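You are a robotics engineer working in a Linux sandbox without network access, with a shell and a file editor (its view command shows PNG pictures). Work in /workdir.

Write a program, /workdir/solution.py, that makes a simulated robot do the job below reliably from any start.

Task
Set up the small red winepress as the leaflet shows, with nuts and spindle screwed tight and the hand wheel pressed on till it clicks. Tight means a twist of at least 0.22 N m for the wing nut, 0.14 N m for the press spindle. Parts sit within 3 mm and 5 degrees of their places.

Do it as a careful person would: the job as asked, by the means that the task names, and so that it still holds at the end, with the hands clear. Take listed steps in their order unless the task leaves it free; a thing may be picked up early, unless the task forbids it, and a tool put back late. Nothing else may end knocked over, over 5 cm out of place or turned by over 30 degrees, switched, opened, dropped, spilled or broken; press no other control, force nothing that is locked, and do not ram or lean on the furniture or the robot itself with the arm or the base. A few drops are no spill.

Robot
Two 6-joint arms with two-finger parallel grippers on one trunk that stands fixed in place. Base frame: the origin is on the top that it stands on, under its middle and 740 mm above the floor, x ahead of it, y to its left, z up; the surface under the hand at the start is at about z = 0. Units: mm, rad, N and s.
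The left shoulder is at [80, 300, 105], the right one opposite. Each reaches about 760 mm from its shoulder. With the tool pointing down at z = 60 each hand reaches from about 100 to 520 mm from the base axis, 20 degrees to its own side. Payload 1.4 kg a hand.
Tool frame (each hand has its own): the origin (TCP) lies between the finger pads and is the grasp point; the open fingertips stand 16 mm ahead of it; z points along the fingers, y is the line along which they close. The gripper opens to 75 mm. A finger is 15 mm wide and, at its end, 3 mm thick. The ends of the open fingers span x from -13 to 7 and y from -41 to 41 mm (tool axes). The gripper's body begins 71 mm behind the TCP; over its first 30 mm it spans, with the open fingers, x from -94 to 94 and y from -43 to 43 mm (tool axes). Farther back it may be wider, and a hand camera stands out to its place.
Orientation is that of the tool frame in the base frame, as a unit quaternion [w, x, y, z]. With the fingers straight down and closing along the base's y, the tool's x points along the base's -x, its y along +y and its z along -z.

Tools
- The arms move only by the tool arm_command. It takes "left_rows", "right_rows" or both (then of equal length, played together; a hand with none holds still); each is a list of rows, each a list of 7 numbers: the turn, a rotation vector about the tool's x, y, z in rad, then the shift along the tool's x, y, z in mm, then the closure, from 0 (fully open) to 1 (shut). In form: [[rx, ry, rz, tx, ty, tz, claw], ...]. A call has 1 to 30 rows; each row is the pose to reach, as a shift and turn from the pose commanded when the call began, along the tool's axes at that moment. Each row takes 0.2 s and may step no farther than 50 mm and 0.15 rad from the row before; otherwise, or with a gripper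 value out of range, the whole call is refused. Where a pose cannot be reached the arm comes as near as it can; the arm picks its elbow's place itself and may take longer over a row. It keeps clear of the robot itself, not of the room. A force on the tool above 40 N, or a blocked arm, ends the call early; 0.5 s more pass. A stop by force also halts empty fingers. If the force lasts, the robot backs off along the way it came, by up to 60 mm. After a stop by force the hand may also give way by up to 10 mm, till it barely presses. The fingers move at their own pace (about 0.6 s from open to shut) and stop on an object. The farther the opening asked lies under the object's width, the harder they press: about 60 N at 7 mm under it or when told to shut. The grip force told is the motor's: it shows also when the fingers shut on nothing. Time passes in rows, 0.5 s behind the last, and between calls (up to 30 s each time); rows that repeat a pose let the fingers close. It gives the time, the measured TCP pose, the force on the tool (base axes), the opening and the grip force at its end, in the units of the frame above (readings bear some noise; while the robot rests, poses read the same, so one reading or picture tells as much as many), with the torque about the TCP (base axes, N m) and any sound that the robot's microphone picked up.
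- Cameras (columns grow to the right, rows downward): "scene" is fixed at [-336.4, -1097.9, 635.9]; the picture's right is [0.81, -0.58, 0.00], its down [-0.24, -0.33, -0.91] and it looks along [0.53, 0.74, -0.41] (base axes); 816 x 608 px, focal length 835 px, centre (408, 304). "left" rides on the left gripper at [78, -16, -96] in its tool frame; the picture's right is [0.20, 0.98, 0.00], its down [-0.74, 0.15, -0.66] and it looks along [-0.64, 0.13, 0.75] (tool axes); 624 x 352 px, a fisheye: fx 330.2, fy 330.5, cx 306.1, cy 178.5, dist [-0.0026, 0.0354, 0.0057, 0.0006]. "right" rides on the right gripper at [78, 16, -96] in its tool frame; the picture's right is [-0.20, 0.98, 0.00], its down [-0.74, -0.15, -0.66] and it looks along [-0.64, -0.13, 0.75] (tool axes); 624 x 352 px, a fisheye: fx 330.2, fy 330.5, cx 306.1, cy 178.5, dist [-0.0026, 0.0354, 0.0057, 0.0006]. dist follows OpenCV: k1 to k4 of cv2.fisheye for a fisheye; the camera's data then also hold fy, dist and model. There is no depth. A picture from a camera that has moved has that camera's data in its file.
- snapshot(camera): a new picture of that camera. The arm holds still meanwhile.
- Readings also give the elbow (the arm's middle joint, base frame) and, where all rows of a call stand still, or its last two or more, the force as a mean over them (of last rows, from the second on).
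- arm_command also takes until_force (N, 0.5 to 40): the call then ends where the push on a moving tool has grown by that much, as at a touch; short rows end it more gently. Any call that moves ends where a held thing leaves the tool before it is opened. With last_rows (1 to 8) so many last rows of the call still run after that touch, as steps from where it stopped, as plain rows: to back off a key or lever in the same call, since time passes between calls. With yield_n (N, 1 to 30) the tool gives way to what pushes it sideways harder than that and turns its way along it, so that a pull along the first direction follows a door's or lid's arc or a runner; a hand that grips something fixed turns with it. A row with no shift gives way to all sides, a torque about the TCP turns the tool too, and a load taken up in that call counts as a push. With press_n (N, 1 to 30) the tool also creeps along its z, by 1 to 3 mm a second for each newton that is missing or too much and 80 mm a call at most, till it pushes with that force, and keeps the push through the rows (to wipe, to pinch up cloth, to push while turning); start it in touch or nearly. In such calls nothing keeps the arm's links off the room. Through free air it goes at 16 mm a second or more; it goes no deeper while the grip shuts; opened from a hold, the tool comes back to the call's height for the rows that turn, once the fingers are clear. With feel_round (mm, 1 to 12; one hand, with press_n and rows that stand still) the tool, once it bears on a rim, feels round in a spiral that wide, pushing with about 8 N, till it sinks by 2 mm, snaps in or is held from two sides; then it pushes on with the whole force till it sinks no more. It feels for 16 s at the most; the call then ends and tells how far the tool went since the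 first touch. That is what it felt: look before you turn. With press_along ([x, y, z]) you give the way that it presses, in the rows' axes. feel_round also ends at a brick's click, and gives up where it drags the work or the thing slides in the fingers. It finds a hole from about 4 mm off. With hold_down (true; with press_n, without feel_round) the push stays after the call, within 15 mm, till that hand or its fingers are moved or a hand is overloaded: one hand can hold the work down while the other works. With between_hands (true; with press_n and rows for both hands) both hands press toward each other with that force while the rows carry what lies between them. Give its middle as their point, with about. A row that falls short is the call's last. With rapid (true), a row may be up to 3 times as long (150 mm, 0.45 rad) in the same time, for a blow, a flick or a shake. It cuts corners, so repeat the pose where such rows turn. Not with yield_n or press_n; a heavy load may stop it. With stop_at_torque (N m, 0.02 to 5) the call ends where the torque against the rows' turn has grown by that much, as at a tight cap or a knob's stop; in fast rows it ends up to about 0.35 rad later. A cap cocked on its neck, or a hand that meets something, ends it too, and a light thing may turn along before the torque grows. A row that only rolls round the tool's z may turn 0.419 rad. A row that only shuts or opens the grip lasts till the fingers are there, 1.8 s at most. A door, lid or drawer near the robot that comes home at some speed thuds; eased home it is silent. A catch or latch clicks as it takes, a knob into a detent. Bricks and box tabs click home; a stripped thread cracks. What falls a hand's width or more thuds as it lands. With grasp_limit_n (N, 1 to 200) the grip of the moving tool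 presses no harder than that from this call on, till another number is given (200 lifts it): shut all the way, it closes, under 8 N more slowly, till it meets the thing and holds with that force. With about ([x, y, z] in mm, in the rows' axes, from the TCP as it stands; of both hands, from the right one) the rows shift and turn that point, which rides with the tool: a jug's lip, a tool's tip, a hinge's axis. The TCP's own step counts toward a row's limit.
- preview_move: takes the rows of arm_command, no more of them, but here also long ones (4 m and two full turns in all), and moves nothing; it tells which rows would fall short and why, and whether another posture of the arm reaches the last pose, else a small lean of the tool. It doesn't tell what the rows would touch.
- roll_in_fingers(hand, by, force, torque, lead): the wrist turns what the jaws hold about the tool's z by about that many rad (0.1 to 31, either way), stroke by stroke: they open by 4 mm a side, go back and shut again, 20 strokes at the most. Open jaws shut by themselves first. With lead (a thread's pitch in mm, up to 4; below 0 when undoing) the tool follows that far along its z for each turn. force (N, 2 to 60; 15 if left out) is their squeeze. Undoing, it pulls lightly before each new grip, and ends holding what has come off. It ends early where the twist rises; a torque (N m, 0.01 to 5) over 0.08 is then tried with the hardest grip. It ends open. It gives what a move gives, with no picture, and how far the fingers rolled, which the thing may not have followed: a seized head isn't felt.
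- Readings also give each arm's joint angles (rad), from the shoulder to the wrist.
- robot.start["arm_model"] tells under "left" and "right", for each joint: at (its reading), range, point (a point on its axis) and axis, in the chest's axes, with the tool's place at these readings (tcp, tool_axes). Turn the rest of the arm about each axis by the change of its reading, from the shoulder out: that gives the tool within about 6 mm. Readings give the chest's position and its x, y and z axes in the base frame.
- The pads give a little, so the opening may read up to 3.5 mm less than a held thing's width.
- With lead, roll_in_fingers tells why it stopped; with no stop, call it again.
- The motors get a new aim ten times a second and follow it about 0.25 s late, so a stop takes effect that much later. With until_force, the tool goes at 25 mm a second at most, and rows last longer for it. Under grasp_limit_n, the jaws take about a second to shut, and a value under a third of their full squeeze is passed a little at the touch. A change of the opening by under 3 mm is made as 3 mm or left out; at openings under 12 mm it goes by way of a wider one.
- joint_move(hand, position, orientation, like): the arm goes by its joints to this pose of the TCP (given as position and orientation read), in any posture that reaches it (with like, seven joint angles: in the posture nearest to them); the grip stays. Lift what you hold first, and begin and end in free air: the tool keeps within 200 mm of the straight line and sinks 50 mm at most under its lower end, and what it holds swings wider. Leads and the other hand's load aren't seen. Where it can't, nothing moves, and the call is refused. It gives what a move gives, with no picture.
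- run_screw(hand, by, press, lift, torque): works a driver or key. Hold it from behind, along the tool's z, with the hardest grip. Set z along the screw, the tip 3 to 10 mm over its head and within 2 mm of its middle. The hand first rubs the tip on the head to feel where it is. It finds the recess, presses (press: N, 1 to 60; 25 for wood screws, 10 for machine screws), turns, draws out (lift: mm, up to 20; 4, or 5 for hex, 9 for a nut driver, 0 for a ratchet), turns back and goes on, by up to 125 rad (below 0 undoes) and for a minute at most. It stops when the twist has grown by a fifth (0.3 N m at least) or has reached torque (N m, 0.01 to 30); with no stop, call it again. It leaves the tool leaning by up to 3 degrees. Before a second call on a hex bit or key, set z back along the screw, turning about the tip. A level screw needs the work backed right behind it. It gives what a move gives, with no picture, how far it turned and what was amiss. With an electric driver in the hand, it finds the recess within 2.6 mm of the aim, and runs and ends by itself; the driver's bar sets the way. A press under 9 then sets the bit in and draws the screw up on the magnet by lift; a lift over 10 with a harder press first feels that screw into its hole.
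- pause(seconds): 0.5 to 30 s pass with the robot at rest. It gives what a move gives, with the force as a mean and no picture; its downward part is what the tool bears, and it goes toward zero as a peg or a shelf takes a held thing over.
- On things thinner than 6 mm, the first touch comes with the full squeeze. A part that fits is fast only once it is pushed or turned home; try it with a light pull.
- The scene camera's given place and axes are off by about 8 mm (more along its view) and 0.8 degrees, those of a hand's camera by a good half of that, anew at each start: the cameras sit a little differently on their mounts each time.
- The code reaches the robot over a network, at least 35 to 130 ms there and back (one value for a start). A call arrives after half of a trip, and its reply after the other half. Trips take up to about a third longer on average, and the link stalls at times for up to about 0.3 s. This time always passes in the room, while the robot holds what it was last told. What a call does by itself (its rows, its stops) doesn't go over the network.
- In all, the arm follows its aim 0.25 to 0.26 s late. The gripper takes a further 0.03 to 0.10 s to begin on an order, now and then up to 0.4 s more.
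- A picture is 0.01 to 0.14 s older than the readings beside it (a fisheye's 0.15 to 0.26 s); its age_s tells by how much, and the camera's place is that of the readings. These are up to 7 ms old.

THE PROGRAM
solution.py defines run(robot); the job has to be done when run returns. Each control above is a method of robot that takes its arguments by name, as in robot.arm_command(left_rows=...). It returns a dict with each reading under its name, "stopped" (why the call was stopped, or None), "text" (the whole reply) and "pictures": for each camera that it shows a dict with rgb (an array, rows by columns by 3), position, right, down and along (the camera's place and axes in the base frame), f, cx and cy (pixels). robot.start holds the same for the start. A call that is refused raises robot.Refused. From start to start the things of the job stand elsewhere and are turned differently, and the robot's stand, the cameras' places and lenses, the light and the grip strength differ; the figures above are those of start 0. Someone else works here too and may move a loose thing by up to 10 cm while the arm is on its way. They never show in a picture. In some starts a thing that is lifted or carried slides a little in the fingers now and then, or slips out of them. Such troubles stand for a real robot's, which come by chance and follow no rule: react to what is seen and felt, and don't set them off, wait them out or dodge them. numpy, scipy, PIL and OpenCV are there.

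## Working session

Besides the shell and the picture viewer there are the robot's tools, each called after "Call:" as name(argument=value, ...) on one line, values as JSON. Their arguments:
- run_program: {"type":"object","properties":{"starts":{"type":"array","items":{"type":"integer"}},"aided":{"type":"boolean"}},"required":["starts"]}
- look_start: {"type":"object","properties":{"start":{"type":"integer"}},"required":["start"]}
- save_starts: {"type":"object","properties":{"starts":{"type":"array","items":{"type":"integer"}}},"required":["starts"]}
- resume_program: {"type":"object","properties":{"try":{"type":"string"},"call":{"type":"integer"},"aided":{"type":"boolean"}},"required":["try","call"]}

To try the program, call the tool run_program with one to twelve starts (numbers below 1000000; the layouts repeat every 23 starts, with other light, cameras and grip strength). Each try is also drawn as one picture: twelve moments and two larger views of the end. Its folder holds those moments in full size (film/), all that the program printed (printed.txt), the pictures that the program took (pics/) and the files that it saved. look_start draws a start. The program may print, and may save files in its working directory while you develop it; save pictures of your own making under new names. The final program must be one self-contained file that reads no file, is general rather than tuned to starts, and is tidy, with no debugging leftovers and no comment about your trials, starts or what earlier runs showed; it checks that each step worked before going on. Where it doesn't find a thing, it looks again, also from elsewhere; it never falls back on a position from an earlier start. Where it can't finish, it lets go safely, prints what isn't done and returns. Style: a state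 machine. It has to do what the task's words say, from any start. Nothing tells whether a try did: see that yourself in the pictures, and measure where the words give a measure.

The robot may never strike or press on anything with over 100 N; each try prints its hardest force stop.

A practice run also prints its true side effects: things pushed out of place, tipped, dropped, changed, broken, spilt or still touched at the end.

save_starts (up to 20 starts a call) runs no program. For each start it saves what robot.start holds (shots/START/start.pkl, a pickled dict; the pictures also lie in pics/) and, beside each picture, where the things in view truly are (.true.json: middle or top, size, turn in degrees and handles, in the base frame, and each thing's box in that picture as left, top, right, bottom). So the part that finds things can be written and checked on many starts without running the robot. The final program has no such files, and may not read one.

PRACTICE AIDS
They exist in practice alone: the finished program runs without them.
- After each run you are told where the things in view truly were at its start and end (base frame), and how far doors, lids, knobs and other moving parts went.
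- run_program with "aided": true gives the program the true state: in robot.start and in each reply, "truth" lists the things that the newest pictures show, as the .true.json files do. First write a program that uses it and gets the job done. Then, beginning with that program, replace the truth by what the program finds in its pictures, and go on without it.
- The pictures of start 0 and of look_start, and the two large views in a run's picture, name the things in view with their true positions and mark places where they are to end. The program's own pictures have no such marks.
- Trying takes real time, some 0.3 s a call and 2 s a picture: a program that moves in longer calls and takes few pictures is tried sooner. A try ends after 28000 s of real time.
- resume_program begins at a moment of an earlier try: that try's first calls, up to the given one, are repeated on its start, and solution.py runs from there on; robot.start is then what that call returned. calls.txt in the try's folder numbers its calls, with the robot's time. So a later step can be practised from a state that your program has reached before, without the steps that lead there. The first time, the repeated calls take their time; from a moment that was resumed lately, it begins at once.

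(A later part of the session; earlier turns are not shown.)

```bash
cd /workdir && cat src/90_job.py
```

```text
# ---------------------------------------------------------------------------
# The job, as a state machine
# ---------------------------------------------------------------------------

PATIENCE = 12
MOST_STROKES = 70
FASTENED = ("nut", "spindle", "wheel")


class State(enum.Enum):
    SURVEY = "survey"
    CHOOSE = "choose"
    SEARCH = "search"
    DRAG = "drag"
    FETCH = "fetch"
    SET_DOWN = "set_down"
    INSERT = "insert"
    CHECK = "check"
    GRIP_THREAD = "grip_thread"
    RUN_DOWN = "run_down"
    TIGHTEN = "tighten"
    CLICK = "click"
    ADVANCE = "advance"
    REVIEW = "review"
    RECOVER = "recover"
    FINISH = "finish"
    DONE = "done"


class Job:
    """Each state is a method that does its work, checks it and returns the next state."""

    def __init__(self, robot):
        self.scene = Scene(robot)
        self.hands = [Hand(self.scene, arm) for arm in self.scene.arms]
        self.planner = Planner(self.scene, self.hands)
        self.todo = {kind: list(part.seats) for kind, part in PARTS.items()}
        self.kind = self.seat = self.thing = self.hand = self.plan = self.berth = self.screwing = None
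        self.setbacks = 0

    def run(self, state=State.SURVEY):
        while state is not State.DONE:
            try:
                state = getattr(self, state.value)()
            except Trouble as trouble:
                print(f"{state.name}: {trouble}")
                state = self.setback(State.RECOVER)
        left = [kind for kind, seats in self.todo.items() if seats]
        print("Not done: " + ", ".join(left) + "." if left else "The winepress is set up.")

    def use(self, hand):
        """Makes a hand the working one, with the other out of its way."""
        self.hand = next(other for other in self.hands if other is not hand)
        self.hand.park()
        self.hand = hand

    def setback(self, state):
        """Goes on to a state, unless the present step has had too many setbacks."""
        self.setbacks += 1
        return state if self.setbacks <= PATIENCE else State.FINISH if self.setbacks <= PATIENCE + 4 else State.DONE

    def miss(self):
        """The thing isn't where it was taken to be; a stave may have been moved with its rack."""
        thing = self.thing
        thing.missed_at.append(thing.middle)
        if thing.parent is self.scene.one("rack") and len(thing.missed_at) == 1:
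            thing = thing.parent
            thing.missed_at.append(thing.middle)
        thing.found = False
        return self.setback(State.SEARCH)

    def survey(self):
        self.scene.take_stock()
        return State.CHOOSE if self.scene.press.known else self.setback(State.SURVEY)

    def choose(self):
        self.kind = next((kind for kind, seats in self.todo.items() if seats), None)
        if self.kind is None:
            return State.REVIEW
        loose = [thing for thing in self.scene.all(self.kind) if not thing.seated]
        found = [thing for thing in loose if thing.known]
        self.thing = (found or loose)[0]
        if not found:
            return self.setback(State.SEARCH)
        seats = self.todo[self.kind]
        misplaced = [thing for thing in found if thing.parent is self.scene.one(PARTS[self.kind].base)]
        if not misplaced:
            seats.insert(0, seats.pop(self.planner.hardest(self.thing, seats)))
        self.seat, self.plan = seats[0], self.planner.plan(misplaced or found, seats[0])
        return State.FETCH if self.plan else self.setback(State.DRAG)

    def search(self):
        """Looks round the place where the thing was last, and then over the whole table."""
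        thing = self.thing.parent if self.thing.found else self.thing
        least = 0.4 if thing.parent else 0.15
        if thing.missed_at:
            place = thing.missed_at[-1] * [1, 1, 0]
            self.use(min(self.hands, key=lambda hand: norm(place - hand.arm.base)))
            top = TopView(self.hand.look_round(place), place[:2] + [[-200], [200]])
            self.scene.locate(thing, top, RESTS[thing.kind], least + 0.1)
        if not thing.found and not (thing.parent and len(thing.missed_at) < 3):
            self.use(self.hands[0])
            top = TopView([picture for hand in self.hands for picture in hand.look_everywhere()], AREA)
            self.scene.locate(thing, top, RESTS[thing.kind], least)
        if thing.parent:
            thing.found = True
            return State.CHECK if thing.seated else State.CHOOSE
        thing.seated = False
        self.setbacks += 0 if thing.found else 2
        return State.CHOOSE

    def drag(self):
        drag = self.planner.drag(self.thing)
        if drag is None:
            print(f"The {self.kind} is out of reach.")
            return State.FINISH
        self.use(drag[0])
        self.hand.drag(self.thing, *drag[1:])
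        return self.miss()

    def fetch(self):
        plan = self.plan
        self.thing, self.berth = plan.thing, None
        self.use(plan.hand)
        if not (self.hand.approach(plan.thing, plan.twin, plan.hold) and self.hand.take(plan.thing, plan.twin, plan.hold)):
            return self.miss()
        return State.INSERT if plan.spot is None else State.SET_DOWN

    def set_down(self):
        """Lays the load on the table. What doesn't stand there may roll, and is looked for anew."""
        spot = self.planner.spot_for_load(self.hand) if self.plan.spot is None else self.plan.spot
        self.plan.spot = self.berth = None
        self.hand.set_down(spot)
        self.hand.withdraw()
        standing = spot[2, 2] > 0.9 and self.hand.inspect(self.thing, MOVED_ON_TABLE)
        return self.setback(State.CHOOSE) if standing else self.miss()

    def insert(self):
        self.berth = self.planner.berth_for_load(self.hand, self.seat)
        if self.berth is None:
            return State.SET_DOWN
        self.hand.insert(self.berth)
        self.hand.let_go(self.berth.base)
        self.thing.seated = True
        for stave in self.scene.all("stave") if self.kind == "hoop" else ():
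            stave.loosen(PARTS["stave"].play, stave.pose)
        return State.CHECK

    def sits_well(self):
        part = PARTS[self.kind]
        aside, above, lean = self.berth.offset(self.thing)
        highest = part.deep + 1 if self.kind in FASTENED else 3
        return aside < part.near + 0.25 * self.setbacks and above < highest and lean < 5 * DEG

    def seated_pose(self):
        return self.berth.on_axis(self.thing) if self.kind in FASTENED else self.berth.pose(key(0))

    def check(self):
        """Looks whether the part that was let go sits as it should."""
        thing, part = self.thing, PARTS[self.kind]
        self.hand.withdraw()
        if not self.hand.inspect(thing, 2 * LET_GO, self.seated_pose(), self.sits_well):
            return self.miss()
        if not self.sits_well():
            thing.seated = False
            aside, above, lean = self.berth.offset(thing)
            raise Trouble(f"the {self.kind} is {aside:.1f} mm beside its seat, {above:.1f} mm above it "
                          f"and leans by {lean / DEG:.0f} degrees")
        if part.stride:
            thing.put(self.seated_pose(), part.play, self.berth.base, self.seated_pose())
        self.screwing = None
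        return State.GRIP_THREAD if self.kind in THREADS else State.CLICK if self.kind in FASTENED else State.ADVANCE

    def grip_thread(self):
        if self.screwing is None:
            self.screwing = Screwing(self.thing, *self.planner.window(self.thing))
            self.use(self.screwing.hand)
        if self.screwing.strokes > MOST_STROKES:
            self.screwing.let_go()
            return State.FINISH
        self.screwing.take_hold()
        return State.TIGHTEN if self.screwing.snug else State.RUN_DOWN

    def run_down(self):
        self.screwing.run_down()
        if self.screwing.snug:
            return State.TIGHTEN
        self.hand.arm.relax()
        return State.GRIP_THREAD

    def tighten(self):
        if not self.screwing.tighten():
            self.hand.arm.relax()
            return State.GRIP_THREAD
        self.screwing.let_go()
        self.hand.inspect(self.thing, 3 * ON_THREAD)
        return State.ADVANCE

    def click(self):
        hand, thumb = self.planner.thumb(self.thing)
        self.use(hand)
        hand.press(self.thing, thumb)
        hand.inspect(self.thing, 2 * LET_GO, self.berth.pose(key(0)))
        if not any(arm.clicked for arm in self.scene.arms) or self.berth.offset(self.thing)[1] > 2.2 + self.setbacks:
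            raise Trouble("the wheel hasn't clicked home")
        return State.ADVANCE

    def advance(self):
        self.todo[self.kind].pop(0)
        self.thing.missed_at = []
        self.setbacks, self.thing = 0, None
        for hand in self.hands:
            hand.tried, hand.arm.clicked = [], False
        return State.CHOOSE

    def review(self):
        """The beaker is the one part that nothing holds in place, so it gets a last look."""
        self.kind, self.thing = "beaker", self.scene.one("beaker")
        self.berth = Berth(self.scene.press, PARTS["beaker"].seats[0], np.eye(4))
        self.use(min(self.hands, key=lambda hand: norm(self.thing.middle - hand.arm.base)))
        seen = self.hand.inspect(self.thing, 2 * LET_GO, self.berth.pose(key(0)), self.sits_well)
        if not seen or self.berth.offset(self.thing)[0] > 2.8:
            self.todo["beaker"] = [self.berth.seat]
            return State.CHECK
        return State.FINISH

    def recover(self):
        """Gets the working hand clear after a trouble, and goes back to the step that has to be redone."""
        if self.hand is None:
            return State.SURVEY
        hand, arm, thing = self.hand, self.hand.arm, self.thing
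        if arm.held:
            part = PARTS[self.kind]
            aside, above, _ = self.berth.offset(thing) if self.berth else (np.inf, np.inf, 0)
            if hand.has_load() and aside < 5 and above < part.caught:
                thing.seated = True
            elif not hand.has_load():
                thing.seated = aside < 15 and above < part.entry[0, 2] + 10
            if thing.seated or not hand.has_load():
                hand.let_go(self.berth.base if thing.seated else None)
                if not thing.seated:
                    return self.miss()
        elif arm.claw == 1:
            arm.grip(arm.opening + 15)
        if self.berth:
            self.berth.base.loosen(5 * PLAY)
        hand.withdraw()
        arm.fix_aim()
        if arm.held:
            return State.INSERT if self.setbacks % 2 and hand.hold.fits(arm.opening) else State.SET_DOWN
        return State.CHECK if thing and thing.seated else State.CHOOSE

    def finish(self):
        """Lays down what is still held and takes the hands clear."""
        for self.hand in self.hands if self.scene.bench else ():
            arm = self.hand.arm
            arm.fix_aim()
            if arm.held and self.hand.has_load():
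                self.hand.set_down(self.planner.spot_for_load(self.hand))
            elif arm.claw == 1:
                arm.held = None
                arm.grip(arm.opening + 15)
            self.hand.park()
        return State.DONE


def run(robot):
    Job(robot).run()
```

```bash
cd /workdir && cat src/85_hands.py
```

```text
# ---------------------------------------------------------------------------
# What one hand does: taking, fitting, screwing, pressing and letting go
# ---------------------------------------------------------------------------

MOVED_ON_TABLE = np.array([5, 5, 0.2, 0.002, 0.002, 0.1])
IN_HAND = np.array([0.8, 0.25, 0.8, 0.006, 0.008, 0.01])
SLID_IN_HAND = np.array([1, 1, 4, 0.015, 0.015, 0.02])
LET_GO = np.array([1, 1, 1, 0.015, 0.015, 0.025])
ON_THREAD = np.array([0.2, 0.2, 0.3, 0.003, 0.003, 0.03])
PLAY = np.array([0.3, 0.3, 0.05, 0.001, 0.001, 0.005])
ROW_STEP = np.array([1, 1, 1, 0.02, 0.02, 0.03, 0.4])
SPIRAL = [key(0, np.sqrt(k) * np.array([np.cos(2.4 * k), np.sin(2.4 * k)])) for k in range(10)]
SWING = 0.55
TABLE = types.SimpleNamespace(pose=np.eye(4))


def bearing(pose):
    return heading(pose[:3, 1]) - np.pi / 2


def convincing(thing):
    """The support that a picture has to give a thing; less for one that was found again after a miss."""
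    return CONVINCING * 0.8 ** len(thing.missed_at)


class Hand(Pilot):
    def __init__(self, scene, arm):
        super().__init__(scene, arm)
        self.hold = self.grasped = None
        self.tried = []

    def pinch(self, hold):
        return self.arm.pose @ inv(hold.pose) @ hold.pinch

    def move_to(self, pose, speed=8, free=True):
        self.arm.follow(within_limits(self.arm.straight(pose), 0.015), speed, free)

    def settle_at(self, pose, tolerance, point=ORIGIN, swing=1.0):
        """Works off what the friction has left between a point of the tool and where the pose wants it."""
        for _ in range(4):
            if norm((apply(self.arm.pose, point) - apply(pose, point)) * [1, 1, 0.5]) < tolerance:
                break
            self.arm.settle(within_limits(self.arm.tool.joints_for(pose), 0.015), point, swing)

    def try_posture(self, pose):
        """Travels to a pose. The posture is noted, so that a step that has to be redone is done differently."""
        self.tried.append(self.arm.tool.joints_for(pose))
        self.travel(self.tried[-1])

    def inspect(self, thing, doubt, instead=None, as_wanted=lambda: True):
        """Looks at a thing, also from elsewhere unless it shows as wanted, and tells whether it was seen."""
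        sights, seen = [], False
        while True:
            shown = self.scene.examine(self.arm, thing, doubt, instead=instead) > convincing(thing)
            if shown and as_wanted():
                return True
            sights.append(unit(thing.middle - self.arm.eye.pose[:3, 3]))
            seen, q = seen or shown, self.viewpoint(thing.middle, 190, 50, sights) if len(sights) < 3 else None
            if q is None:
                return seen
            self.travel(q)

    def look_round(self, point):
        """Pictures of the table round a point, from several sides."""
        pictures = []
        self.withdraw()
        self.arm.grip(FULL_OPENING)
        for pitch in (75, 60, 60):
            q = self.viewpoint(point, 290, pitch, [unit(point - picture.eye.pose[:3, 3]) for picture in pictures])
            if q is not None:
                self.travel(q)
                pictures.append(self.arm.still_picture())
        return pictures

    def look_everywhere(self):
        pictures = []
        for q, opening in zip(mirrored(SURVEY, self.arm.side), SURVEY_OPENINGS):
            if self.room(q[None], FULL_OPENING)[0] > WIDE - 6:
                self.arm.grip(opening)
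                self.travel(q)
                pictures.append(self.arm.still_picture())
        self.park()
        return pictures

    def approach(self, thing, twin, hold):
        """Goes down to a thing with open fingers, unless the pictures on the way show that it is gone."""
        arm = self.arm
        grasp = thing.pose @ twin @ hold.pose
        top = apply(thing.pose, thing.shape.ends.reshape(-1, 3))[:, 2].max()
        arm.grip(hold.opening)
        self.try_posture(shift(z=top + 40 - grasp[2, 3]) @ grasp)
        if self.scene.examine(arm, thing, MOVED_ON_TABLE) < convincing(thing):
            return False
        self.move_to(shift(z=14) @ thing.pose @ twin @ hold.pose, 10)
        return self.scene.examine(arm, thing, MOVED_ON_TABLE / 3) > 0.8 * convincing(thing)

    def take(self, thing, twin, hold):
        """Pinches a thing and lifts it, out of its seat the way it came; tells whether the pinch was good."""
        arm, part = self.arm, PARTS[thing.kind]
        pose, base = thing.pose @ twin, self.scene.one(part.base)
        lifts = part.entry[::-1, :3] @ base.pose[:3, :3].T if thing.parent is base else [part.lift * UP]
        self.move_to(pose @ hold.pose, 5)
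        self.settle_at(pose @ hold.pose, 1.6, FINGERTIP, 0.75)
        if hold.sink:
            rows = arm.tool.joints_for(descent(*-hold.sink * np.linspace(0, 1.5, 12).clip(0, 1)) @ pose @ hold.pose)
            arm.bear(rows, FINGERTIP, np.linspace(-1, 1.5, 12).clip(0), SWING * np.linspace(1, 0, 12))
        else:
            arm.relax()
        off = six_vector(inv(pose @ hold.pinch) @ self.pinch(hold))
        arm.grip(0, part.force)
        if not hold.fits(arm.opening):
            arm.grip(hold.opening)
            return False
        self.hold, arm.held, thing.missed_at = hold, thing, []
        thing.put(self.pinch(hold) @ inv(hold.pinch @ motion(off * [1, 0, 1, 0, 1, 0])), IN_HAND, arm.tool, self.pinch(hold))
        self.grasped = thing.local.value
        arm.friction.expect_load(part.weight, apply(thing.local.value, thing.shape.middle))
        for lifted in shift(*np.transpose(lifts)) @ arm.pose:
            self.move_to(lifted, 6)
        self.look_at_load()
        return True

    def has_load(self):
        return self.arm.opening > 2.5

    def look_at_load(self):
        if not self.has_load():
            raise Trouble(f"the {self.arm.held.kind} has slipped out of the fingers")
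        pinch = shift(*self.pinch(self.hold)[:3, 3])
        self.scene.examine(self.arm, self.arm.held, SLID_IN_HAND, pinch, self.arm.pose @ self.grasped)

    def tool_pose(self, pose):
        """Where the tool is when its load has this pose."""
        return pose @ inv(self.arm.held.local.value)

    def guide(self, berth, start, keys):
        """Aims the load from one key to the next; the soft arm yields to what it touches."""
        keys = np.r_[[start], keys]
        counts = (np.abs(np.diff(keys, axis=0)) / ROW_STEP).max(1).astype(int) + 1
        rows = [np.linspace(a, b, n + 1)[1:] for a, b, n in zip(keys, keys[1:], counts)]
        rows = np.concatenate(rows + [keys[-1:]] * 6)
        swings = SWING * np.minimum(1, np.arange(len(rows))[::-1] / 6)
        q = self.arm.tool.joints_for(self.tool_pose(berth.pose(rows)))
        self.arm.bear(q, self.arm.held.local.value[:3, 3], rows[:, 6], swings)

    def line_up(self, berth, place):
        thing = self.arm.held
        self.move_to(self.tool_pose(berth.pose(place)), 4)
        berth.base.loosen(PLAY)
        self.look_at_load()
        if not self.hold.fits(self.arm.opening):
            raise Trouble(f"the {thing.kind} has turned in the fingers")
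        self.settle_at(self.tool_pose(berth.pose(place)), 0.8, thing.local.value[:3, 3])

    def try_seat(self, berth, aim):
        """One try to get the load from above its seat to where it is let go."""
        thing = self.arm.held
        part = PARTS[thing.kind]
        last = part.entry[-1] + aim
        self.line_up(berth, last)
        if len(part.catch):
            self.guide(berth, last, part.catch + aim)
            if berth.offset(thing)[1] > part.caught:
                return False
            aim = key(0, berth.place(thing)[:2])
            last = part.catch[-1] + aim
        self.guide(berth, last, part.home + aim)
        aside, above, _ = berth.offset(thing)
        return above < part.deep and (part.stride > 0 or aside < 1.1)

    def insert(self, berth):
        """Carries the load to its seat and tries, aiming a little differently each time, till it is in."""
        arm, part = self.arm, PARTS[self.arm.held.kind]
        self.try_posture(self.tool_pose(berth.pose(part.entry[0])))
        self.look_at_load()
        for place in part.entry[1:-1]:
            self.move_to(self.tool_pose(berth.pose(place)), 6)
        for aim in SPIRAL:
            if self.try_seat(berth, aim * part.stride):
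                return
            arm.relax()
            self.move_to(shift(z=max(2, part.entry[-1, 2] - berth.offset(arm.held)[1])) @ arm.pose, 4, False)
        for place in part.entry[-2::-1]:
            self.move_to(self.tool_pose(berth.pose(place)), 6)
        raise Trouble(f"the {arm.held.kind} doesn't go into its seat")

    def set_down(self, spot):
        arm, thing = self.arm, self.arm.held
        self.try_posture(self.tool_pose(shift(z=18) @ spot))
        self.look_at_load()
        self.move_to(self.tool_pose(shift(z=4) @ spot), 4, False)
        place = shift(*spot[:3, 3])
        self.guide(Berth(TABLE, place, inv(place) @ spot), key(4), [key(-1), key(-1, down=0.5)])
        self.let_go(None)
        thing.put(shift(*(thing.pose - spot)[:2, 3]) @ spot, ON_TABLE)

    def let_go(self, parent):
        arm, thing = self.arm, self.arm.held
        arm.friction.expect_load(0.0)
        arm.relax()
        thing.put(thing.pose, LET_GO, parent)
        arm.held = None
        arm.grip(min(FULL_OPENING, arm.opening + 9))

    def drag(self, thing, hooked, pull):
        """Draws a thing over the table with the shut fingertips."""
        arm, before = self.arm, thing.middle
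        arm.grip(0, 10)
        self.travel(arm.tool.joints_for(shift(z=25) @ hooked))
        self.scene.examine(arm, thing, MOVED_ON_TABLE)
        hooked = shift(*(thing.middle - before)[:2]) @ hooked
        self.move_to(hooked, 5)
        self.settle_at(hooked, 2, FINGER_EDGE)
        self.move_to(shift(*pull + 8 * unit(pull)) @ hooked, 6, False)
        arm.relax()
        self.move_to(shift(*25 * UP - 6 * unit(pull)) @ arm.pose, 6, False)
        thing.put(shift(*pull) @ thing.pose, ON_TABLE)

    def press(self, wheel, thumb):
        """Presses two fingertips on the wheel's web, harder and harder, till it has clicked and sinks no more."""
        arm = self.arm
        arm.grip(THUMB_OPENING)
        self.travel(arm.tool.joints_for(shift(*apply(wheel.pose, (WEB_TOP + 14) * UP)) @ thumb))
        self.scene.examine(arm, wheel, LET_GO)
        pose = shift(*apply(wheel.pose, WEB_TOP * UP)) @ thumb
        self.move_to(shift(z=8) @ pose, 4)
        self.settle_at(shift(z=8) @ pose, 1, FINGER_EDGE)
        self.move_to(shift(z=-2) @ pose, 3, False)
        rows, forces = np.tile(arm.tool.joints_for(shift(z=-2) @ pose), (5, 1)), np.zeros(5)
        for force in CLICK_FORCES:
            forces, height = np.linspace(forces[-1], force, 6)[1:], arm.pose[2, 3]
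            arm.bear(rows, FINGER_EDGE, forces)
            if arm.clicked and force > 25 and height - arm.pose[2, 3] < 2 or norm((arm.pose - pose)[:2, 3]) > 8:
                break
        arm.bear(rows, FINGER_EDGE, np.linspace(forces[-1], 0, 5))
        self.move_to(shift(z=16) @ pose, 6, False)


class Screwing:
    """Turns a part on its thread, stroke by stroke, between the bearings `high` and `low`."""

    def __init__(self, thing, hand, grips, low, high):
        self.thing, self.hand, self.arm, self.thread = thing, hand, hand.arm, THREADS[thing.kind]
        self.grips, self.low, self.high = grips, low, high
        self.grip, self.strokes, self.snug, self.mark = None, 0, False, self.thread.tight

    axis = property(lambda self: shift(*self.thing.pose[:3, 3]))
    bearing = property(lambda self: self.low + (bearing(self.arm.pose) - self.low + 0.6) % (2 * np.pi) - 0.6)

    def take_hold(self):
        """Goes back round the part with open fingers, and pinches it as far back as it allows."""
        arm, hand, thread = self.arm, self.hand, self.thread
        period = 2 * np.pi / len(thread.twins)
        yaw = heading(self.thing.pose[:, 0])
        starts = [self.high - (self.high - yaw - (pinch.azimuth - 90) * DEG) % period for pinch in thread.pinches]
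        grip, start = int(np.argmax(starts)), max(starts)
        arm.grip(thread.opening)
        arm.fix_aim()
        if self.grip is None:
            hand.travel(arm.tool.joints_for(shift(z=20) @ self.axis @ turn(2, start) @ self.grips[grip]))
        else:
            part = np.linspace(0, 1, 12)[1:]
            way = turn(2, self.bearing + part * (start - self.bearing)) @ between(*self.grips[[self.grip, grip]], part)
            arm.follow(arm.tool.joints_for(self.axis @ way), 42)
        if self.grip is None or self.strokes % 3 == 0 or self.snug:
            hand.scene.examine(arm, self.thing, 3 * ON_THREAD)
        pose = self.axis @ turn(2, start) @ self.grips[grip]
        if norm((arm.pose - pose)[:3, 3]) > 5:
            hand.move_to(pose, 5)
        hand.settle_at(pose, 2.2)
        arm.relax()
        arm.grip(0, thread.force)
        self.grip, self.strokes = grip, self.strokes + 1
        if not max(0.5, thread.pinches[grip].width - 6) < arm.opening < thread.pinches[grip].width + 4:
            raise Trouble(f"the fingers closed to {arm.opening:.0f} mm on the {self.thing.kind}")
        self.held_at, self.held = self.bearing, (arm.pose, self.thing.pose)

    def screwed(self, angles):
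        """The motion of the part when it is turned on from where it was pinched."""
        origin = self.held[1][:3, 3]
        return shift(z=-angles * self.thread.lead / (2 * np.pi)) @ about(origin, turn(2, -angles))

    def postures(self, angles):
        return self.arm.tool.joints_for(self.screwed(angles) @ self.held[0])

    def turn_through(self, rows, **options):
        try:
            self.arm.send(self.arm.lead_for(np.r_[rows, rows[-1:]]), **options)
        finally:
            self.thing.put(self.screwed(self.held_at - self.bearing) @ self.held[1], ON_THREAD, self.thing.parent)

    def run_down(self):
        """A whole stroke, unless the part comes snug on the way."""
        rows = paced(self.postures(np.linspace(0, self.held_at - self.low, 30)), 33)
        try:
            self.turn_through(rows, stop_at_torque=self.thread.snug)
        except Trouble:
            if "torque" not in str(self.arm.reply["stopped"]):
                raise
            self.snug = True
        self.snug |= self.arm.twist > self.thread.snug

    def tighten(self):
        """Turns on in small steps, and tells whether the twist has reached its mark.

        The mark has a reserve over the twist that is asked for, part of which is given up if the grip keeps slipping.
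        """
        arm, opening, twists = self.arm, self.arm.opening, [0.0]
        for angle in np.arange(self.held_at - self.bearing, self.held_at - self.low + 0.05, 4 * DEG)[1:]:
            self.turn_through(self.postures(angle - np.array([2, 0]) * DEG))
            twists.append(arm.twist)
            if twists[-1] > self.mark * (1 if twists[-2] > 0.7 * self.mark else 1.5):
                return True
            if abs(arm.opening - opening) > 2:
                break
        if len(twists) > 1:
            self.snug = max(twists) > 0.6 * self.thread.snug
        if max(twists) > 0.7 * self.mark:
            self.mark = max(0.94 * self.mark, 0.8 * self.thread.tight)
        return False

    def let_go(self):
        self.arm.relax()
        self.arm.grip(self.thread.opening)
        self.arm.fix_aim()
        self.hand.withdraw()
```

```bash
cd /workdir && cat src/80_plans.py src/78_parts.py
```

```text
# ---------------------------------------------------------------------------
# Choosing arms, holds and postures
# ---------------------------------------------------------------------------

FINGER_EDGE = np.array([6.5, 0.0, 16.0])
FINGERTIP = np.array([0.0, 0.0, 14.0])
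THUMB_OPENING = 31.0
CLICK_FORCES = np.arange(10.0, 51, 5)


def descent(*heights):
    return shift(z=np.array(heights, float))


class Plan:
    """Which arm takes which thing by which hold, and where to: a seat, or a spot on the table."""

    def __init__(self, cost, hand, thing, twin, hold):
        self.cost, self.hand, self.thing, self.twin, self.hold = cost, hand, thing, twin, hold
        self.spot = None


class Planner:
    def __init__(self, scene, hands):
        self.scene, self.hands = scene, hands
        self.random = np.random.default_rng(0)

    def strain(self, hand, poses, opening, thing=None, lenient=False):
        """How awkward each row of tool poses is; infinite where one is out of reach or the hand is in the table.

        Given the thing that is handled, the room round the whole arm counts too.
        """
        balls = hand_balls(hand.arm.side, opening)
        lowest = (poses[..., 2, :3] @ balls[:, :3].T + poses[..., 2, 3:] - balls[:, 3]).min((-1, -2))
        q = hand.arm.tool.joints_for(poses)
        slack = joint_room(q).min(-1) + 0.03 * lenient
        reached = (slack > 0.03) & (lowest > -2 * lenient)
        cost = np.where(reached, 0.1 / slack.clip(0.03), np.inf)
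        for tried in hand.tried:
            cost += 2 * np.exp(-(norm(q - tried).min(-1) / 0.3) ** 2)
        if thing and reached.any():
            room = hand.room(q[reached].reshape(-1, 6), opening, [thing], True) + 2 * lenient
            room = room.reshape(reached.sum(), -1).min(1)
            cost[reached] += np.where(room > 0.5, 6 / (room.clip(0) + 1), np.inf)
        return cost

    def holds(self, hand, thing, to_seat):
        """The holds in which the hand touches the part with its pads alone."""
        holds = [hold for hold in PARTS[thing.kind].holds if hold.fit_to_seat or not to_seat]
        for hold in holds:
            balls = hand_balls(hand.arm.side, hold.opening)
            if (thing.shape.distance(apply(hold.pose, balls[:, :3])) - balls[:, 3]).min() > 2:
                yield hold

    def seatings(self, hand, thing, grasp, width, seat, lenient=False):
        """The strain of putting a part into a seat, for each of the turns in which it fits."""
        part = PARTS[thing.kind]
        poses = Berth(self.scene.one(part.base), seat, part.turns[:, None]).pose(part.course) @ grasp
        return self.strain(hand, poses, width + 8, thing, lenient)

    def berth_for_load(self, hand, seat):
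        """The best way into the seat for what the hand holds; None if there is none."""
        thing = hand.arm.held
        part = PARTS[thing.kind]
        costs = self.seatings(hand, thing, inv(thing.local.value), hand.hold.width, seat, lenient=True)
        if np.isfinite(costs.min()):
            return Berth(self.scene.one(part.base), seat, part.turns[costs.argmin()])

    def pickings(self, hand, thing, poses, hold, roughly=False):
        """The strain of taking a part that lies at some poses, for each of its twins; `roughly` skips the room round it."""
        part = PARTS[thing.kind]
        grasps = poses[..., None, :, :] @ part.twins @ hold.pose
        pitch = np.arccos(-grasps[..., 2, 2].clip(-1, 1))
        usable = (np.abs(grasps[..., 2, 1]) < 0.4) & (pitch < (26 if hold.sink else 71) * DEG)
        cost = np.full(usable.shape, np.inf)
        if usable.any():
            course = descent(0, part.lift) @ grasps[usable][:, None]
            cost[usable] = self.strain(hand, course, hold.opening, None if roughly else thing)
        return cost + 0.75 * pitch ** 2 + hold.cost

    def endings(self, thing, seat):
        """The arms and holds with which a part can be put into the seat, with their strain."""
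        endings = [(hand, hold, self.seatings(hand, thing, hold.pose, hold.width, seat).min() + 0.75 * hold.pitch ** 2)
                   for hand in self.hands for hold in self.holds(hand, thing, True)]
        return [ending for ending in endings if np.isfinite(ending[2])]

    def hardest(self, thing, seats):
        """The index of the seat that is hardest to get at; it is filled while there is most room."""
        def ease(seat):
            return sum(np.exp(-strain - 2 * hold.pitch ** 2) for _, hold, strain in self.endings(thing, seat)
                       if hold.width == PARTS[thing.kind].holds[0].width)
        return int(np.argmin([ease(seat) for seat in seats])) if len(seats) > 2 else 0

    def best_pick(self, thing, pose, endings):
        plans = [Plan(np.inf, None, thing, None, None)]
        for hand, hold, strain in endings:
            costs = self.pickings(hand, thing, pose, hold)
            plans.append(Plan(strain + costs.min(), hand, thing, PARTS[thing.kind].twins[costs.argmin()], hold))
        return min(plans, key=lambda plan: plan.cost)

    def clearance(self, thing, poses, enough):
        """The free space round a thing in each of some poses on the table."""
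        skin = apply(poses, thing.shape.skin[::5])
        room = np.minimum(self.scene.distance(skin, enough, [thing]), STAND.distance(skin))
        return np.minimum(room, self.scene.bench.inset(skin) + 15).min(-1)

    def free_spots(self, thing):
        """For each way to lay a thing down: free poses on the table and how cramped they are."""
        for rest, _ in STEADY_RESTS[thing.kind]:
            middle = apply(rest, thing.shape.middle) * [1, 1, 0]
            x, y, yaw = self.random.uniform((130, -600, -np.pi), (560, 700, np.pi), (5000, 3)).T
            poses = shift(x, y) @ turn(2, yaw) @ shift(*-middle) @ rest
            bare = self.scene.bench.bare(apply(poses, thing.shape.skin[::5])).min(-1)
            room = self.clearance(thing, poses, 50)
            free = room > 20
            yield poses[free], (50 - room[free]) / 20 + 2 * (bare[free] < 8)

    def spot_for_load(self, hand):
        """Where the hand can lay down what it holds."""
        thing = hand.arm.held
        for spots, cramped in self.free_spots(thing):
            spots = (spots[:, None] @ PARTS[thing.kind].twins[:2]).reshape(-1, 4, 4)
            poses = hand.tool_pose(descent(0, 20) @ spots[:, None])
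            costs = np.repeat(cramped, 2) + self.strain(hand, poses, hand.hold.opening, lenient=True) + 10 * np.abs(poses[:, 0, 2, 1])
            costs += norm((poses[:, 0] - hand.arm.pose)[:, :2, 3]) / 300
            best = np.argsort(costs)[:80]
            costs = costs[best] + self.strain(hand, poses[best], hand.hold.opening, thing, lenient=True)
            if np.isfinite(costs.min(initial=np.inf)):
                return spots[best[costs.argmin()]]
        raise Trouble(f"there is no place to lay the {thing.kind} down")

    def first_legs(self, thing):
        """Some easy and some less easy ways to take a thing, wherever it is to go."""
        plans = [Plan(cost, hand, thing, twin, hold) for hand in self.hands for hold in self.holds(hand, thing, False)
                 for cost, twin in zip(self.pickings(hand, thing, thing.pose, hold), PARTS[thing.kind].twins)
                 if np.isfinite(cost)]
        plans.sort(key=lambda plan: plan.cost)
        return [plans[k] for k in np.unique(np.geomspace(1, len(plans), 20).astype(int) - 1)] if plans else []

    def detour(self, thing, endings):
        """The best way to lay a thing down elsewhere, from where it can go to its seat, and the cost of both legs."""
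        legs, best, least = self.first_legs(thing), None, np.inf
        for spots, cramped in self.free_spots(thing) if legs and endings else ():
            useful = sorted(endings, key=lambda ending: ending[2] + self.pickings(
                ending[0], thing, spots[:60], ending[1], roughly=True).min(initial=np.inf))[:14]
            courses = np.array([descent(0, 20) @ spots[:, None] @ leg.twin @ leg.hold.pose for leg in legs])
            there = np.array([leg.cost + self.strain(leg.hand, course, leg.hold.opening) for leg, course in zip(legs, courses)])
            there += 0.75 * np.arccos(-courses[:, :, 0, 2, 2].clip(-1, 1)) ** 2
            hopeful = np.argsort(there.min(0) + cramped)[:1200]
            onward = np.min([strain + self.pickings(hand, thing, spots[hopeful], hold, True).min(1)
                             for hand, hold, strain in useful], 0)
            for k in hopeful[np.argsort((there.min(0) + cramped)[hopeful] + onward)[:30]]:
                onward = cramped[k] + self.best_pick(thing, spots[k], useful).cost
                for leg, course, cost in zip(legs, courses[:, k], there[:, k] + onward):
                    if cost < least:
                        cost += self.strain(leg.hand, course[None], leg.hold.opening, thing)[0]
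                        if cost < least:
                            best, least, leg.spot = leg, cost, spots[k] @ leg.twin
            if best:
                break
        return best, least

    def plan(self, things, seat):
        """The next carry that takes one of the things to the seat or nearer to it; None if there is none."""
        endings = self.endings(things[0], seat)
        plan = min((self.best_pick(thing, thing.pose, endings) for thing in things), key=lambda plan: plan.cost)
        if plan.cost > 7:
            for thing in things:
                detour, cost = self.detour(thing, endings)
                if cost + 2 < plan.cost:
                    return detour
        return plan if np.isfinite(plan.cost) else None

    def hook(self, hand, thing, way):
        """The shut fingertips' poses just behind the nearest wall of a thing that is to go along `way`."""
        azimuth, pitch, roll = lattice(span(20, 20), np.arange(5, 66, 10), span(105, 15)).T * DEG
        turned = turn(2, heading(-way) + azimuth) @ turn(1, np.pi - pitch) @ turn(2, roll) @ shift(z=-16)
        balls = hand_balls(hand.arm.side, 0)[:2 * len(FINGER_BALLS)]
        fingers = apply(turned, balls[:, :3])
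        lifts = shift(z=2.5 - (fingers[..., 2] - balls[:, 3]).min(1))
        places = shift(*(thing.middle * [1, 1, 0] - span(thing.shape.radius + 30, 4)[:, None] * way).T)
        poses = places @ (lifts @ turned)[:, None]
        gaps = (thing.shape.distance(apply(inv(thing.pose) @ poses, balls[:, :3])) - balls[:, 3]).min(-1)
        behind = np.logical_or.accumulate(gaps < -1, 1) & (gaps > 4)
        return poses[np.arange(len(poses)), behind.argmax(1)][behind.any(1)], pitch[behind.any(1)]

    def drag(self, thing):
        """The hand, the hooking pose and the shift that draw a thing to where it is easier to take."""
        best, least = None, np.inf
        for hand, angle in itertools.product(self.hands, span(180, 20)[1:] * DEG):
            way = apply(turn(2, angle), unit((hand.arm.base - thing.middle) * [1, 1, 0]))
            shifts = np.arange(0, 131, 10)[:, None] * way
            room = self.clearance(thing, shift(*shifts.T) @ thing.pose, 30)
            reach = norm((thing.middle + shifts - hand.arm.base)[:, :2])
            free = np.minimum.accumulate(room) > min(2, room[0] - 1)
            gain = np.where(free, room / 12 - np.abs(reach - 400) / 40, -np.inf)
            if gain[3:].max() > gain[0]:
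                pull = shifts[3 + gain[3:].argmax()]
                poses, pitch = self.hook(hand, thing, way)
                course = np.array([shift(z=25), np.eye(4), shift(*pull / 2), shift(*pull)]) @ poses[:, None]
                costs = self.strain(hand, course, 0, thing) + 3 * pitch ** 2 - gain[3:].max()
                if costs.min(initial=np.inf) < least:
                    best, least = (hand, poses[costs.argmin()], pull), costs.min()
        return best

    def window(self, thing):
        """The hand, its grips and the range of bearings that give the longest strokes on a screwed part."""
        thread, axis = THREADS[thing.kind], shift(*thing.pose[:3, 3])
        best, most = None, 0
        for hand, pitch in itertools.product(self.hands, np.arange(20, 66, 5) * DEG):
            bearings = heading(thing.middle - hand.arm.base) + span(175, 5) * DEG
            grips = np.array([turn(2, (90 - pinch.azimuth) * DEG) @ Hold(pinch, pitch).pose for pinch in thread.pinches])
            poses = axis @ turn(2, bearings)[:, None] @ grips
            gearing = np.abs(np.gradient(hand.arm.tool.joints_for(poses), bearings, axis=0)).max((1, 2))
            free = (self.strain(hand, poses, thread.opening, thing) < 2.5) & (gearing < 2.2)
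            for run in np.split(np.arange(len(free)), np.flatnonzero(np.diff(free)) + 1):
                score = min(len(run), 27) - 4 * pitch
                if free[run[0]] and score > most:
                    best, most = (hand, grips, bearings[run[0]], bearings[run[-1]]), score
        if not best:
            raise Trouble(f"no hand can turn the {thing.kind}")
        return best

    def thumb(self, wheel):
        """The hand and the pose, relative to the wheel's web, in which two fingertips can press hardest."""
        azimuth, pitch = lattice(span(180, 10)[1:], np.arange(15, 61, 5)).T * DEG
        turned = turn(2, azimuth) @ turn(1, np.pi - pitch) @ shift(*-FINGER_EDGE)
        web, options = apply(wheel.pose, WEB_TOP * UP), []
        for hand in self.hands:
            poses = shift(*web) @ descent(14, -4) @ turned[:, None]
            q = hand.arm.tool.joints_for(shift(*web) @ turned)
            bend = give(hand.arm.tool.frames(q), FINGER_EDGE)
            force = (CLICK_FORCES * (joint_room(q[:, None] + CLICK_FORCES[:, None] * bend[:, None]) > 0.01)).max(1)
            costs = self.strain(hand, poses, THUMB_OPENING, wheel) - force / 4 + 100 * norm(bend)
            options.append((costs.min(), hand, turned[costs.argmin()]))
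        cost, hand, pose = min(options, key=lambda option: option[0])
        if not np.isfinite(cost):
            raise Trouble("no hand can press on the wheel")
        return hand, pose
# ---------------------------------------------------------------------------
# How each part is held, where it goes and how it gets there
# ---------------------------------------------------------------------------

def spins(count):
    return turn(2, np.arange(count) * 2 * np.pi / count)


def key(z, xy=(0, 0), twist=0, down=0):
    """A pose relative to a seat (mm, degrees), with the force that the hand presses down with there (N)."""
    return np.array([*xy, z, 0, 0, twist * DEG, down], float)


def feel(rim, depth, twist=0, down=1.5):
    """Comes down on a rim without a push, and then presses on into it, turning to and fro."""
    return [key(rim - 1), key(rim - 2, twist=twist, down=down), key(rim - depth, twist=-twist, down=down)]


class Pinch(typing.NamedTuple):
    """The fingers close on a point of a part along `azimuth`, turned by `tilt` about the part's x axis.

    The point lies `depth` ahead of the TCP. For a pinch that only just holds, the fingertips `sink` on to the table.
    The part's `width` there may be off by `leeway`; the fingers come to it `margin` wider.
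    """
    point: tuple
    azimuth: float
    width: float
    depth: float
    tilt: float = 0
    sink: float = 0
    leeway: float = 3
    margin: float = 15


class Hold:
    """A pinch, with the tool pitched about the line along which the fingers close."""

    def __init__(self, pinch, pitch, fit_to_seat=False):
        self.pinch = (shift(*pinch.point) @ turn(0, pinch.tilt * DEG) @ turn(2, (pinch.azimuth - 90) * DEG)
                      @ turn(1, np.pi - pitch))
        self.pose, self.pitch, self.fit_to_seat = self.pinch @ shift(z=-pinch.depth), pitch, fit_to_seat
        self.width, self.sink, self.leeway = pinch.width, pinch.sink, pinch.leeway
        self.opening = min(FULL_OPENING, pinch.width + pinch.margin - pinch.sink)
        self.cost = norm(np.array(pinch.point[:2])) / 70 + pinch.sink

    def fits(self, opening):
        return self.width - 3 - self.leeway < opening < self.width + self.leeway


class Part:
    """One step of the leaflet.

    `seats` lie in the frame of `base`. The part looks the same after each of the `twins` and fits its
    seat after each of the `turns`. `entry` leads through free air to just above the seat or its rim.
    `catch` finds the way past that rim, to below the height `caught`, with aims `stride` apart. `home`
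    leads on to below the height `deep`, where the part is let go. The tool pitches by up to `pitch`
    degrees at the seat; the `spare` pinches serve only to move the part on the table. Once in, the part
    can shift by about `play` mm and lean by about `lean` rad; it has to be seen within `near` mm of its seat.
    """

    def __init__(self, base, seats, twins, pinches, weight, entry, home, catch=(), caught=2.2, deep=2.2, stride=0.0,
                 turns=None, spare=(), pitch=70, force=200, lift=16, play=0.4, lean=0.003, near=4.0):
        self.base, self.seats, self.weight, self.force, self.lift = base, seats, weight, force, lift
        self.play, self.near = np.array([play, play, 0.4, lean, lean, 0.03]), near
        self.caught, self.deep, self.stride = caught, deep, stride
        self.twins, self.turns = twins, twins if turns is None else turns
        self.entry, self.catch, self.home = (np.reshape(keys, (-1, 7)) for keys in (entry, catch, home))
        self.course = np.r_[self.entry, self.catch[-1:], self.home[-1:]]
        self.course[:, 2] = self.course[:, 2].clip(0)
        self.holds = [Hold(pinch, angle * DEG, pinch in pinches and abs(angle) <= pitch)
                      for pinch in (*pinches, *spare) for angle in span(130, 5)]


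class Thread:
    """How a screwed part is turned: the pinches to take it by, and the twist at which it is surely tight."""

    def __init__(self, lead, twins, pinches, opening, force, snug, tight):
        self.lead, self.twins, self.pinches, self.opening, self.force = lead, twins, pinches, opening, force
        self.snug, self.tight = snug, tight


class Berth:
    """A seat, with the turn in which a part goes into it."""

    def __init__(self, base, seat, turned):
        self.base, self.seat, self.turned = base, seat, turned

    frame = property(lambda self: self.base.pose @ self.seat)

    def pose(self, keys):
        return self.frame @ motion(keys[..., :6]) @ self.turned

    def place(self, thing):
        """A thing's pose as a key."""
        return np.r_[six_vector(inv(self.frame) @ thing.pose @ inv(self.turned)), 0]

    def offset(self, thing):
        """How far a thing is beside its seat and above it (mm), and how far it leans (rad)."""
        T = inv(self.frame) @ thing.pose
        return norm(T[:2, 3]), T[2, 3], angle_between(T[:3, 2], UP)

    def on_axis(self, thing):
        """The pose of a thing that stands straight over its seat, at the height and turn that it has."""
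        T = inv(self.frame) @ thing.pose
        return self.frame @ shift(z=T[2, 3]) @ turn(2, heading(T[:, 0]))


ROUND = spins(24)
STUD_RIM = STUD_TOP - SHOULDER_Z
PLUNGER_SEAT = PLATE_TOP + PARCEL_HEIGHT + 1
SPINDLE_SEAT = PLUNGER_SEAT + PLUNGER_HEIGHT - SHOULDER_Z
SPINDLE_RIM = YOKE_HEIGHT - SPINDLE_SEAT
PARTS = {
    "beaker": Part("press", [shift(*BEAKER_SPOT, SPOT_TOP)], ROUND, [Pinch((0, 0, 28), 0, 53, 10)], weight=0.9, force=20,
                   entry=[key(12, (-11, -11)), key(2, (-11, -11)), key(2)], home=[key(0)], near=1.9),
    "ring": Part("press", [shift(z=TRAY_FLOOR)], spins(8), [Pinch((47.3, 0, 15), azimuth, 18.6, 10) for azimuth in (0, 180)],
                 weight=3.7, entry=[key(16), key(7)], home=[*feel(4, 3, 2), key(-1, down=1.5)], stride=0.8),
    "parcel": Part("press", [shift(z=PLATE_TOP)], ROUND, [Pinch((0, 0, 23), 0, 58, 10)], weight=0.7, force=4,
                   entry=[key(26), key(4)], home=[key(0)], near=1.9),
    "stave": Part("ring", spins(8) @ shift(x=SLOT_RADIUS), spins(2), [Pinch((0, 0, 78), 0, 12, 8), Pinch((0, 0, 78), 90, 26, 11)],
                  weight=0.17, lift=28, entry=[key(33), key(25.5)], catch=feel(RING_HEIGHT, 6, down=2), caught=19, stride=1.6,
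                  home=[key(3, down=1.5)], deep=15, lean=0.015),
    "hoop": Part("ring", [shift(z=STAVE_LENGTH - HOOP_SKIRT)], spins(8),
                 [Pinch((50.4, 0, 14.5), azimuth, 15, 11) for azimuth in (0, 180)], weight=2.2, entry=[key(24), key(16.5)],
                 catch=feel(HOOP_SKIRT, 4, 2, 1), caught=11.5, stride=0.8, home=[key(6)], deep=9.5, play=1.2, near=2.7),
    "plunger": Part("press", [shift(z=PLUNGER_SEAT)], ROUND, [Pinch((0, 0, 57), 0, 27.8, 10)], weight=1.0,
                    entry=[key(63), key(30), key(5)], home=[key(0.5)], deep=3, near=1.9),
    "yoke": Part("press", [shift(z=SHOULDER_Z) @ turn(2, np.pi / 2)], spins(2),
                 [Pinch((x, 0, 9), 90, 27.8, 11) for x in (0, -35, 35, -70, 70)], weight=3.9, entry=[key(34), key(29.5)],
                 catch=feel(STUD_RIM, 6, 1), caught=22.5, stride=0.8, home=[key(0, down=2)], deep=10),
    "nut": Part("press", shift(y=np.array([-POST_Y, POST_Y]), z=SHOULDER_Z + YOKE_HEIGHT), spins(2),
                [Pinch((0, 0, 15), 0, 37.6, 12, margin=24), Pinch((0, 0, 15), 0, 37.6, 17.5, sink=4, margin=24)],
                spare=[Pinch((0, 0, 10.9), azimuth, 18, 12, tilt=90, leeway=7, margin=20) for azimuth in (90, -90)],
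                weight=0.2, turns=ROUND, pitch=115, entry=[key(21), key(15)], catch=feel(STUD_RIM - YOKE_HEIGHT, 4, 4),
                caught=10.4, stride=0.8, home=[key(7, twist=-15, down=1.5)], deep=10.4),
    "spindle": Part("yoke", [shift(z=SPINDLE_SEAT)], spins(2), [Pinch((0, 0, 56.5), 0, 29, 10)], turns=ROUND, pitch=115,
                    spare=[Pinch((0, 0, 8), 0, 13.5, 13), Pinch((0, 0, 28), 0, 13.5, 12)], weight=1.3,
                    entry=[key(SPINDLE_RIM + 9), key(SPINDLE_RIM + 3.5)], catch=feel(SPINDLE_RIM, 5, 4),
                    caught=SPINDLE_RIM - 1.4, stride=0.8, home=[key(SPINDLE_RIM - 6, twist=-15, down=1.5)],
                    deep=SPINDLE_RIM - 1.4),
    "wheel": Part("spindle", [shift(z=HEX_TOP)], ROUND, [Pinch((0, 0, 8), 0, 58, 12)], weight=0.7, entry=[key(22), key(16.5)],
                  catch=feel(PEG_TOP - HEX_TOP - 1, 5, 4), caught=11, stride=0.8, home=[key(2, down=3)], deep=11),
}
THREADS = {
    "nut": Thread(1.25, spins(2), [Pinch((0, 0, 16), 0, 37.6, 11), Pinch((-13, 0, 17), 90, 3.4, 12)],
                  opening=56, force=200, snug=0.22, tight=0.36),
    "spindle": Thread(2.5, spins(72), [Pinch((0, 0, 56.5), 90, 28, 10)], opening=46, force=38, snug=0.18, tight=0.32),
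}
```

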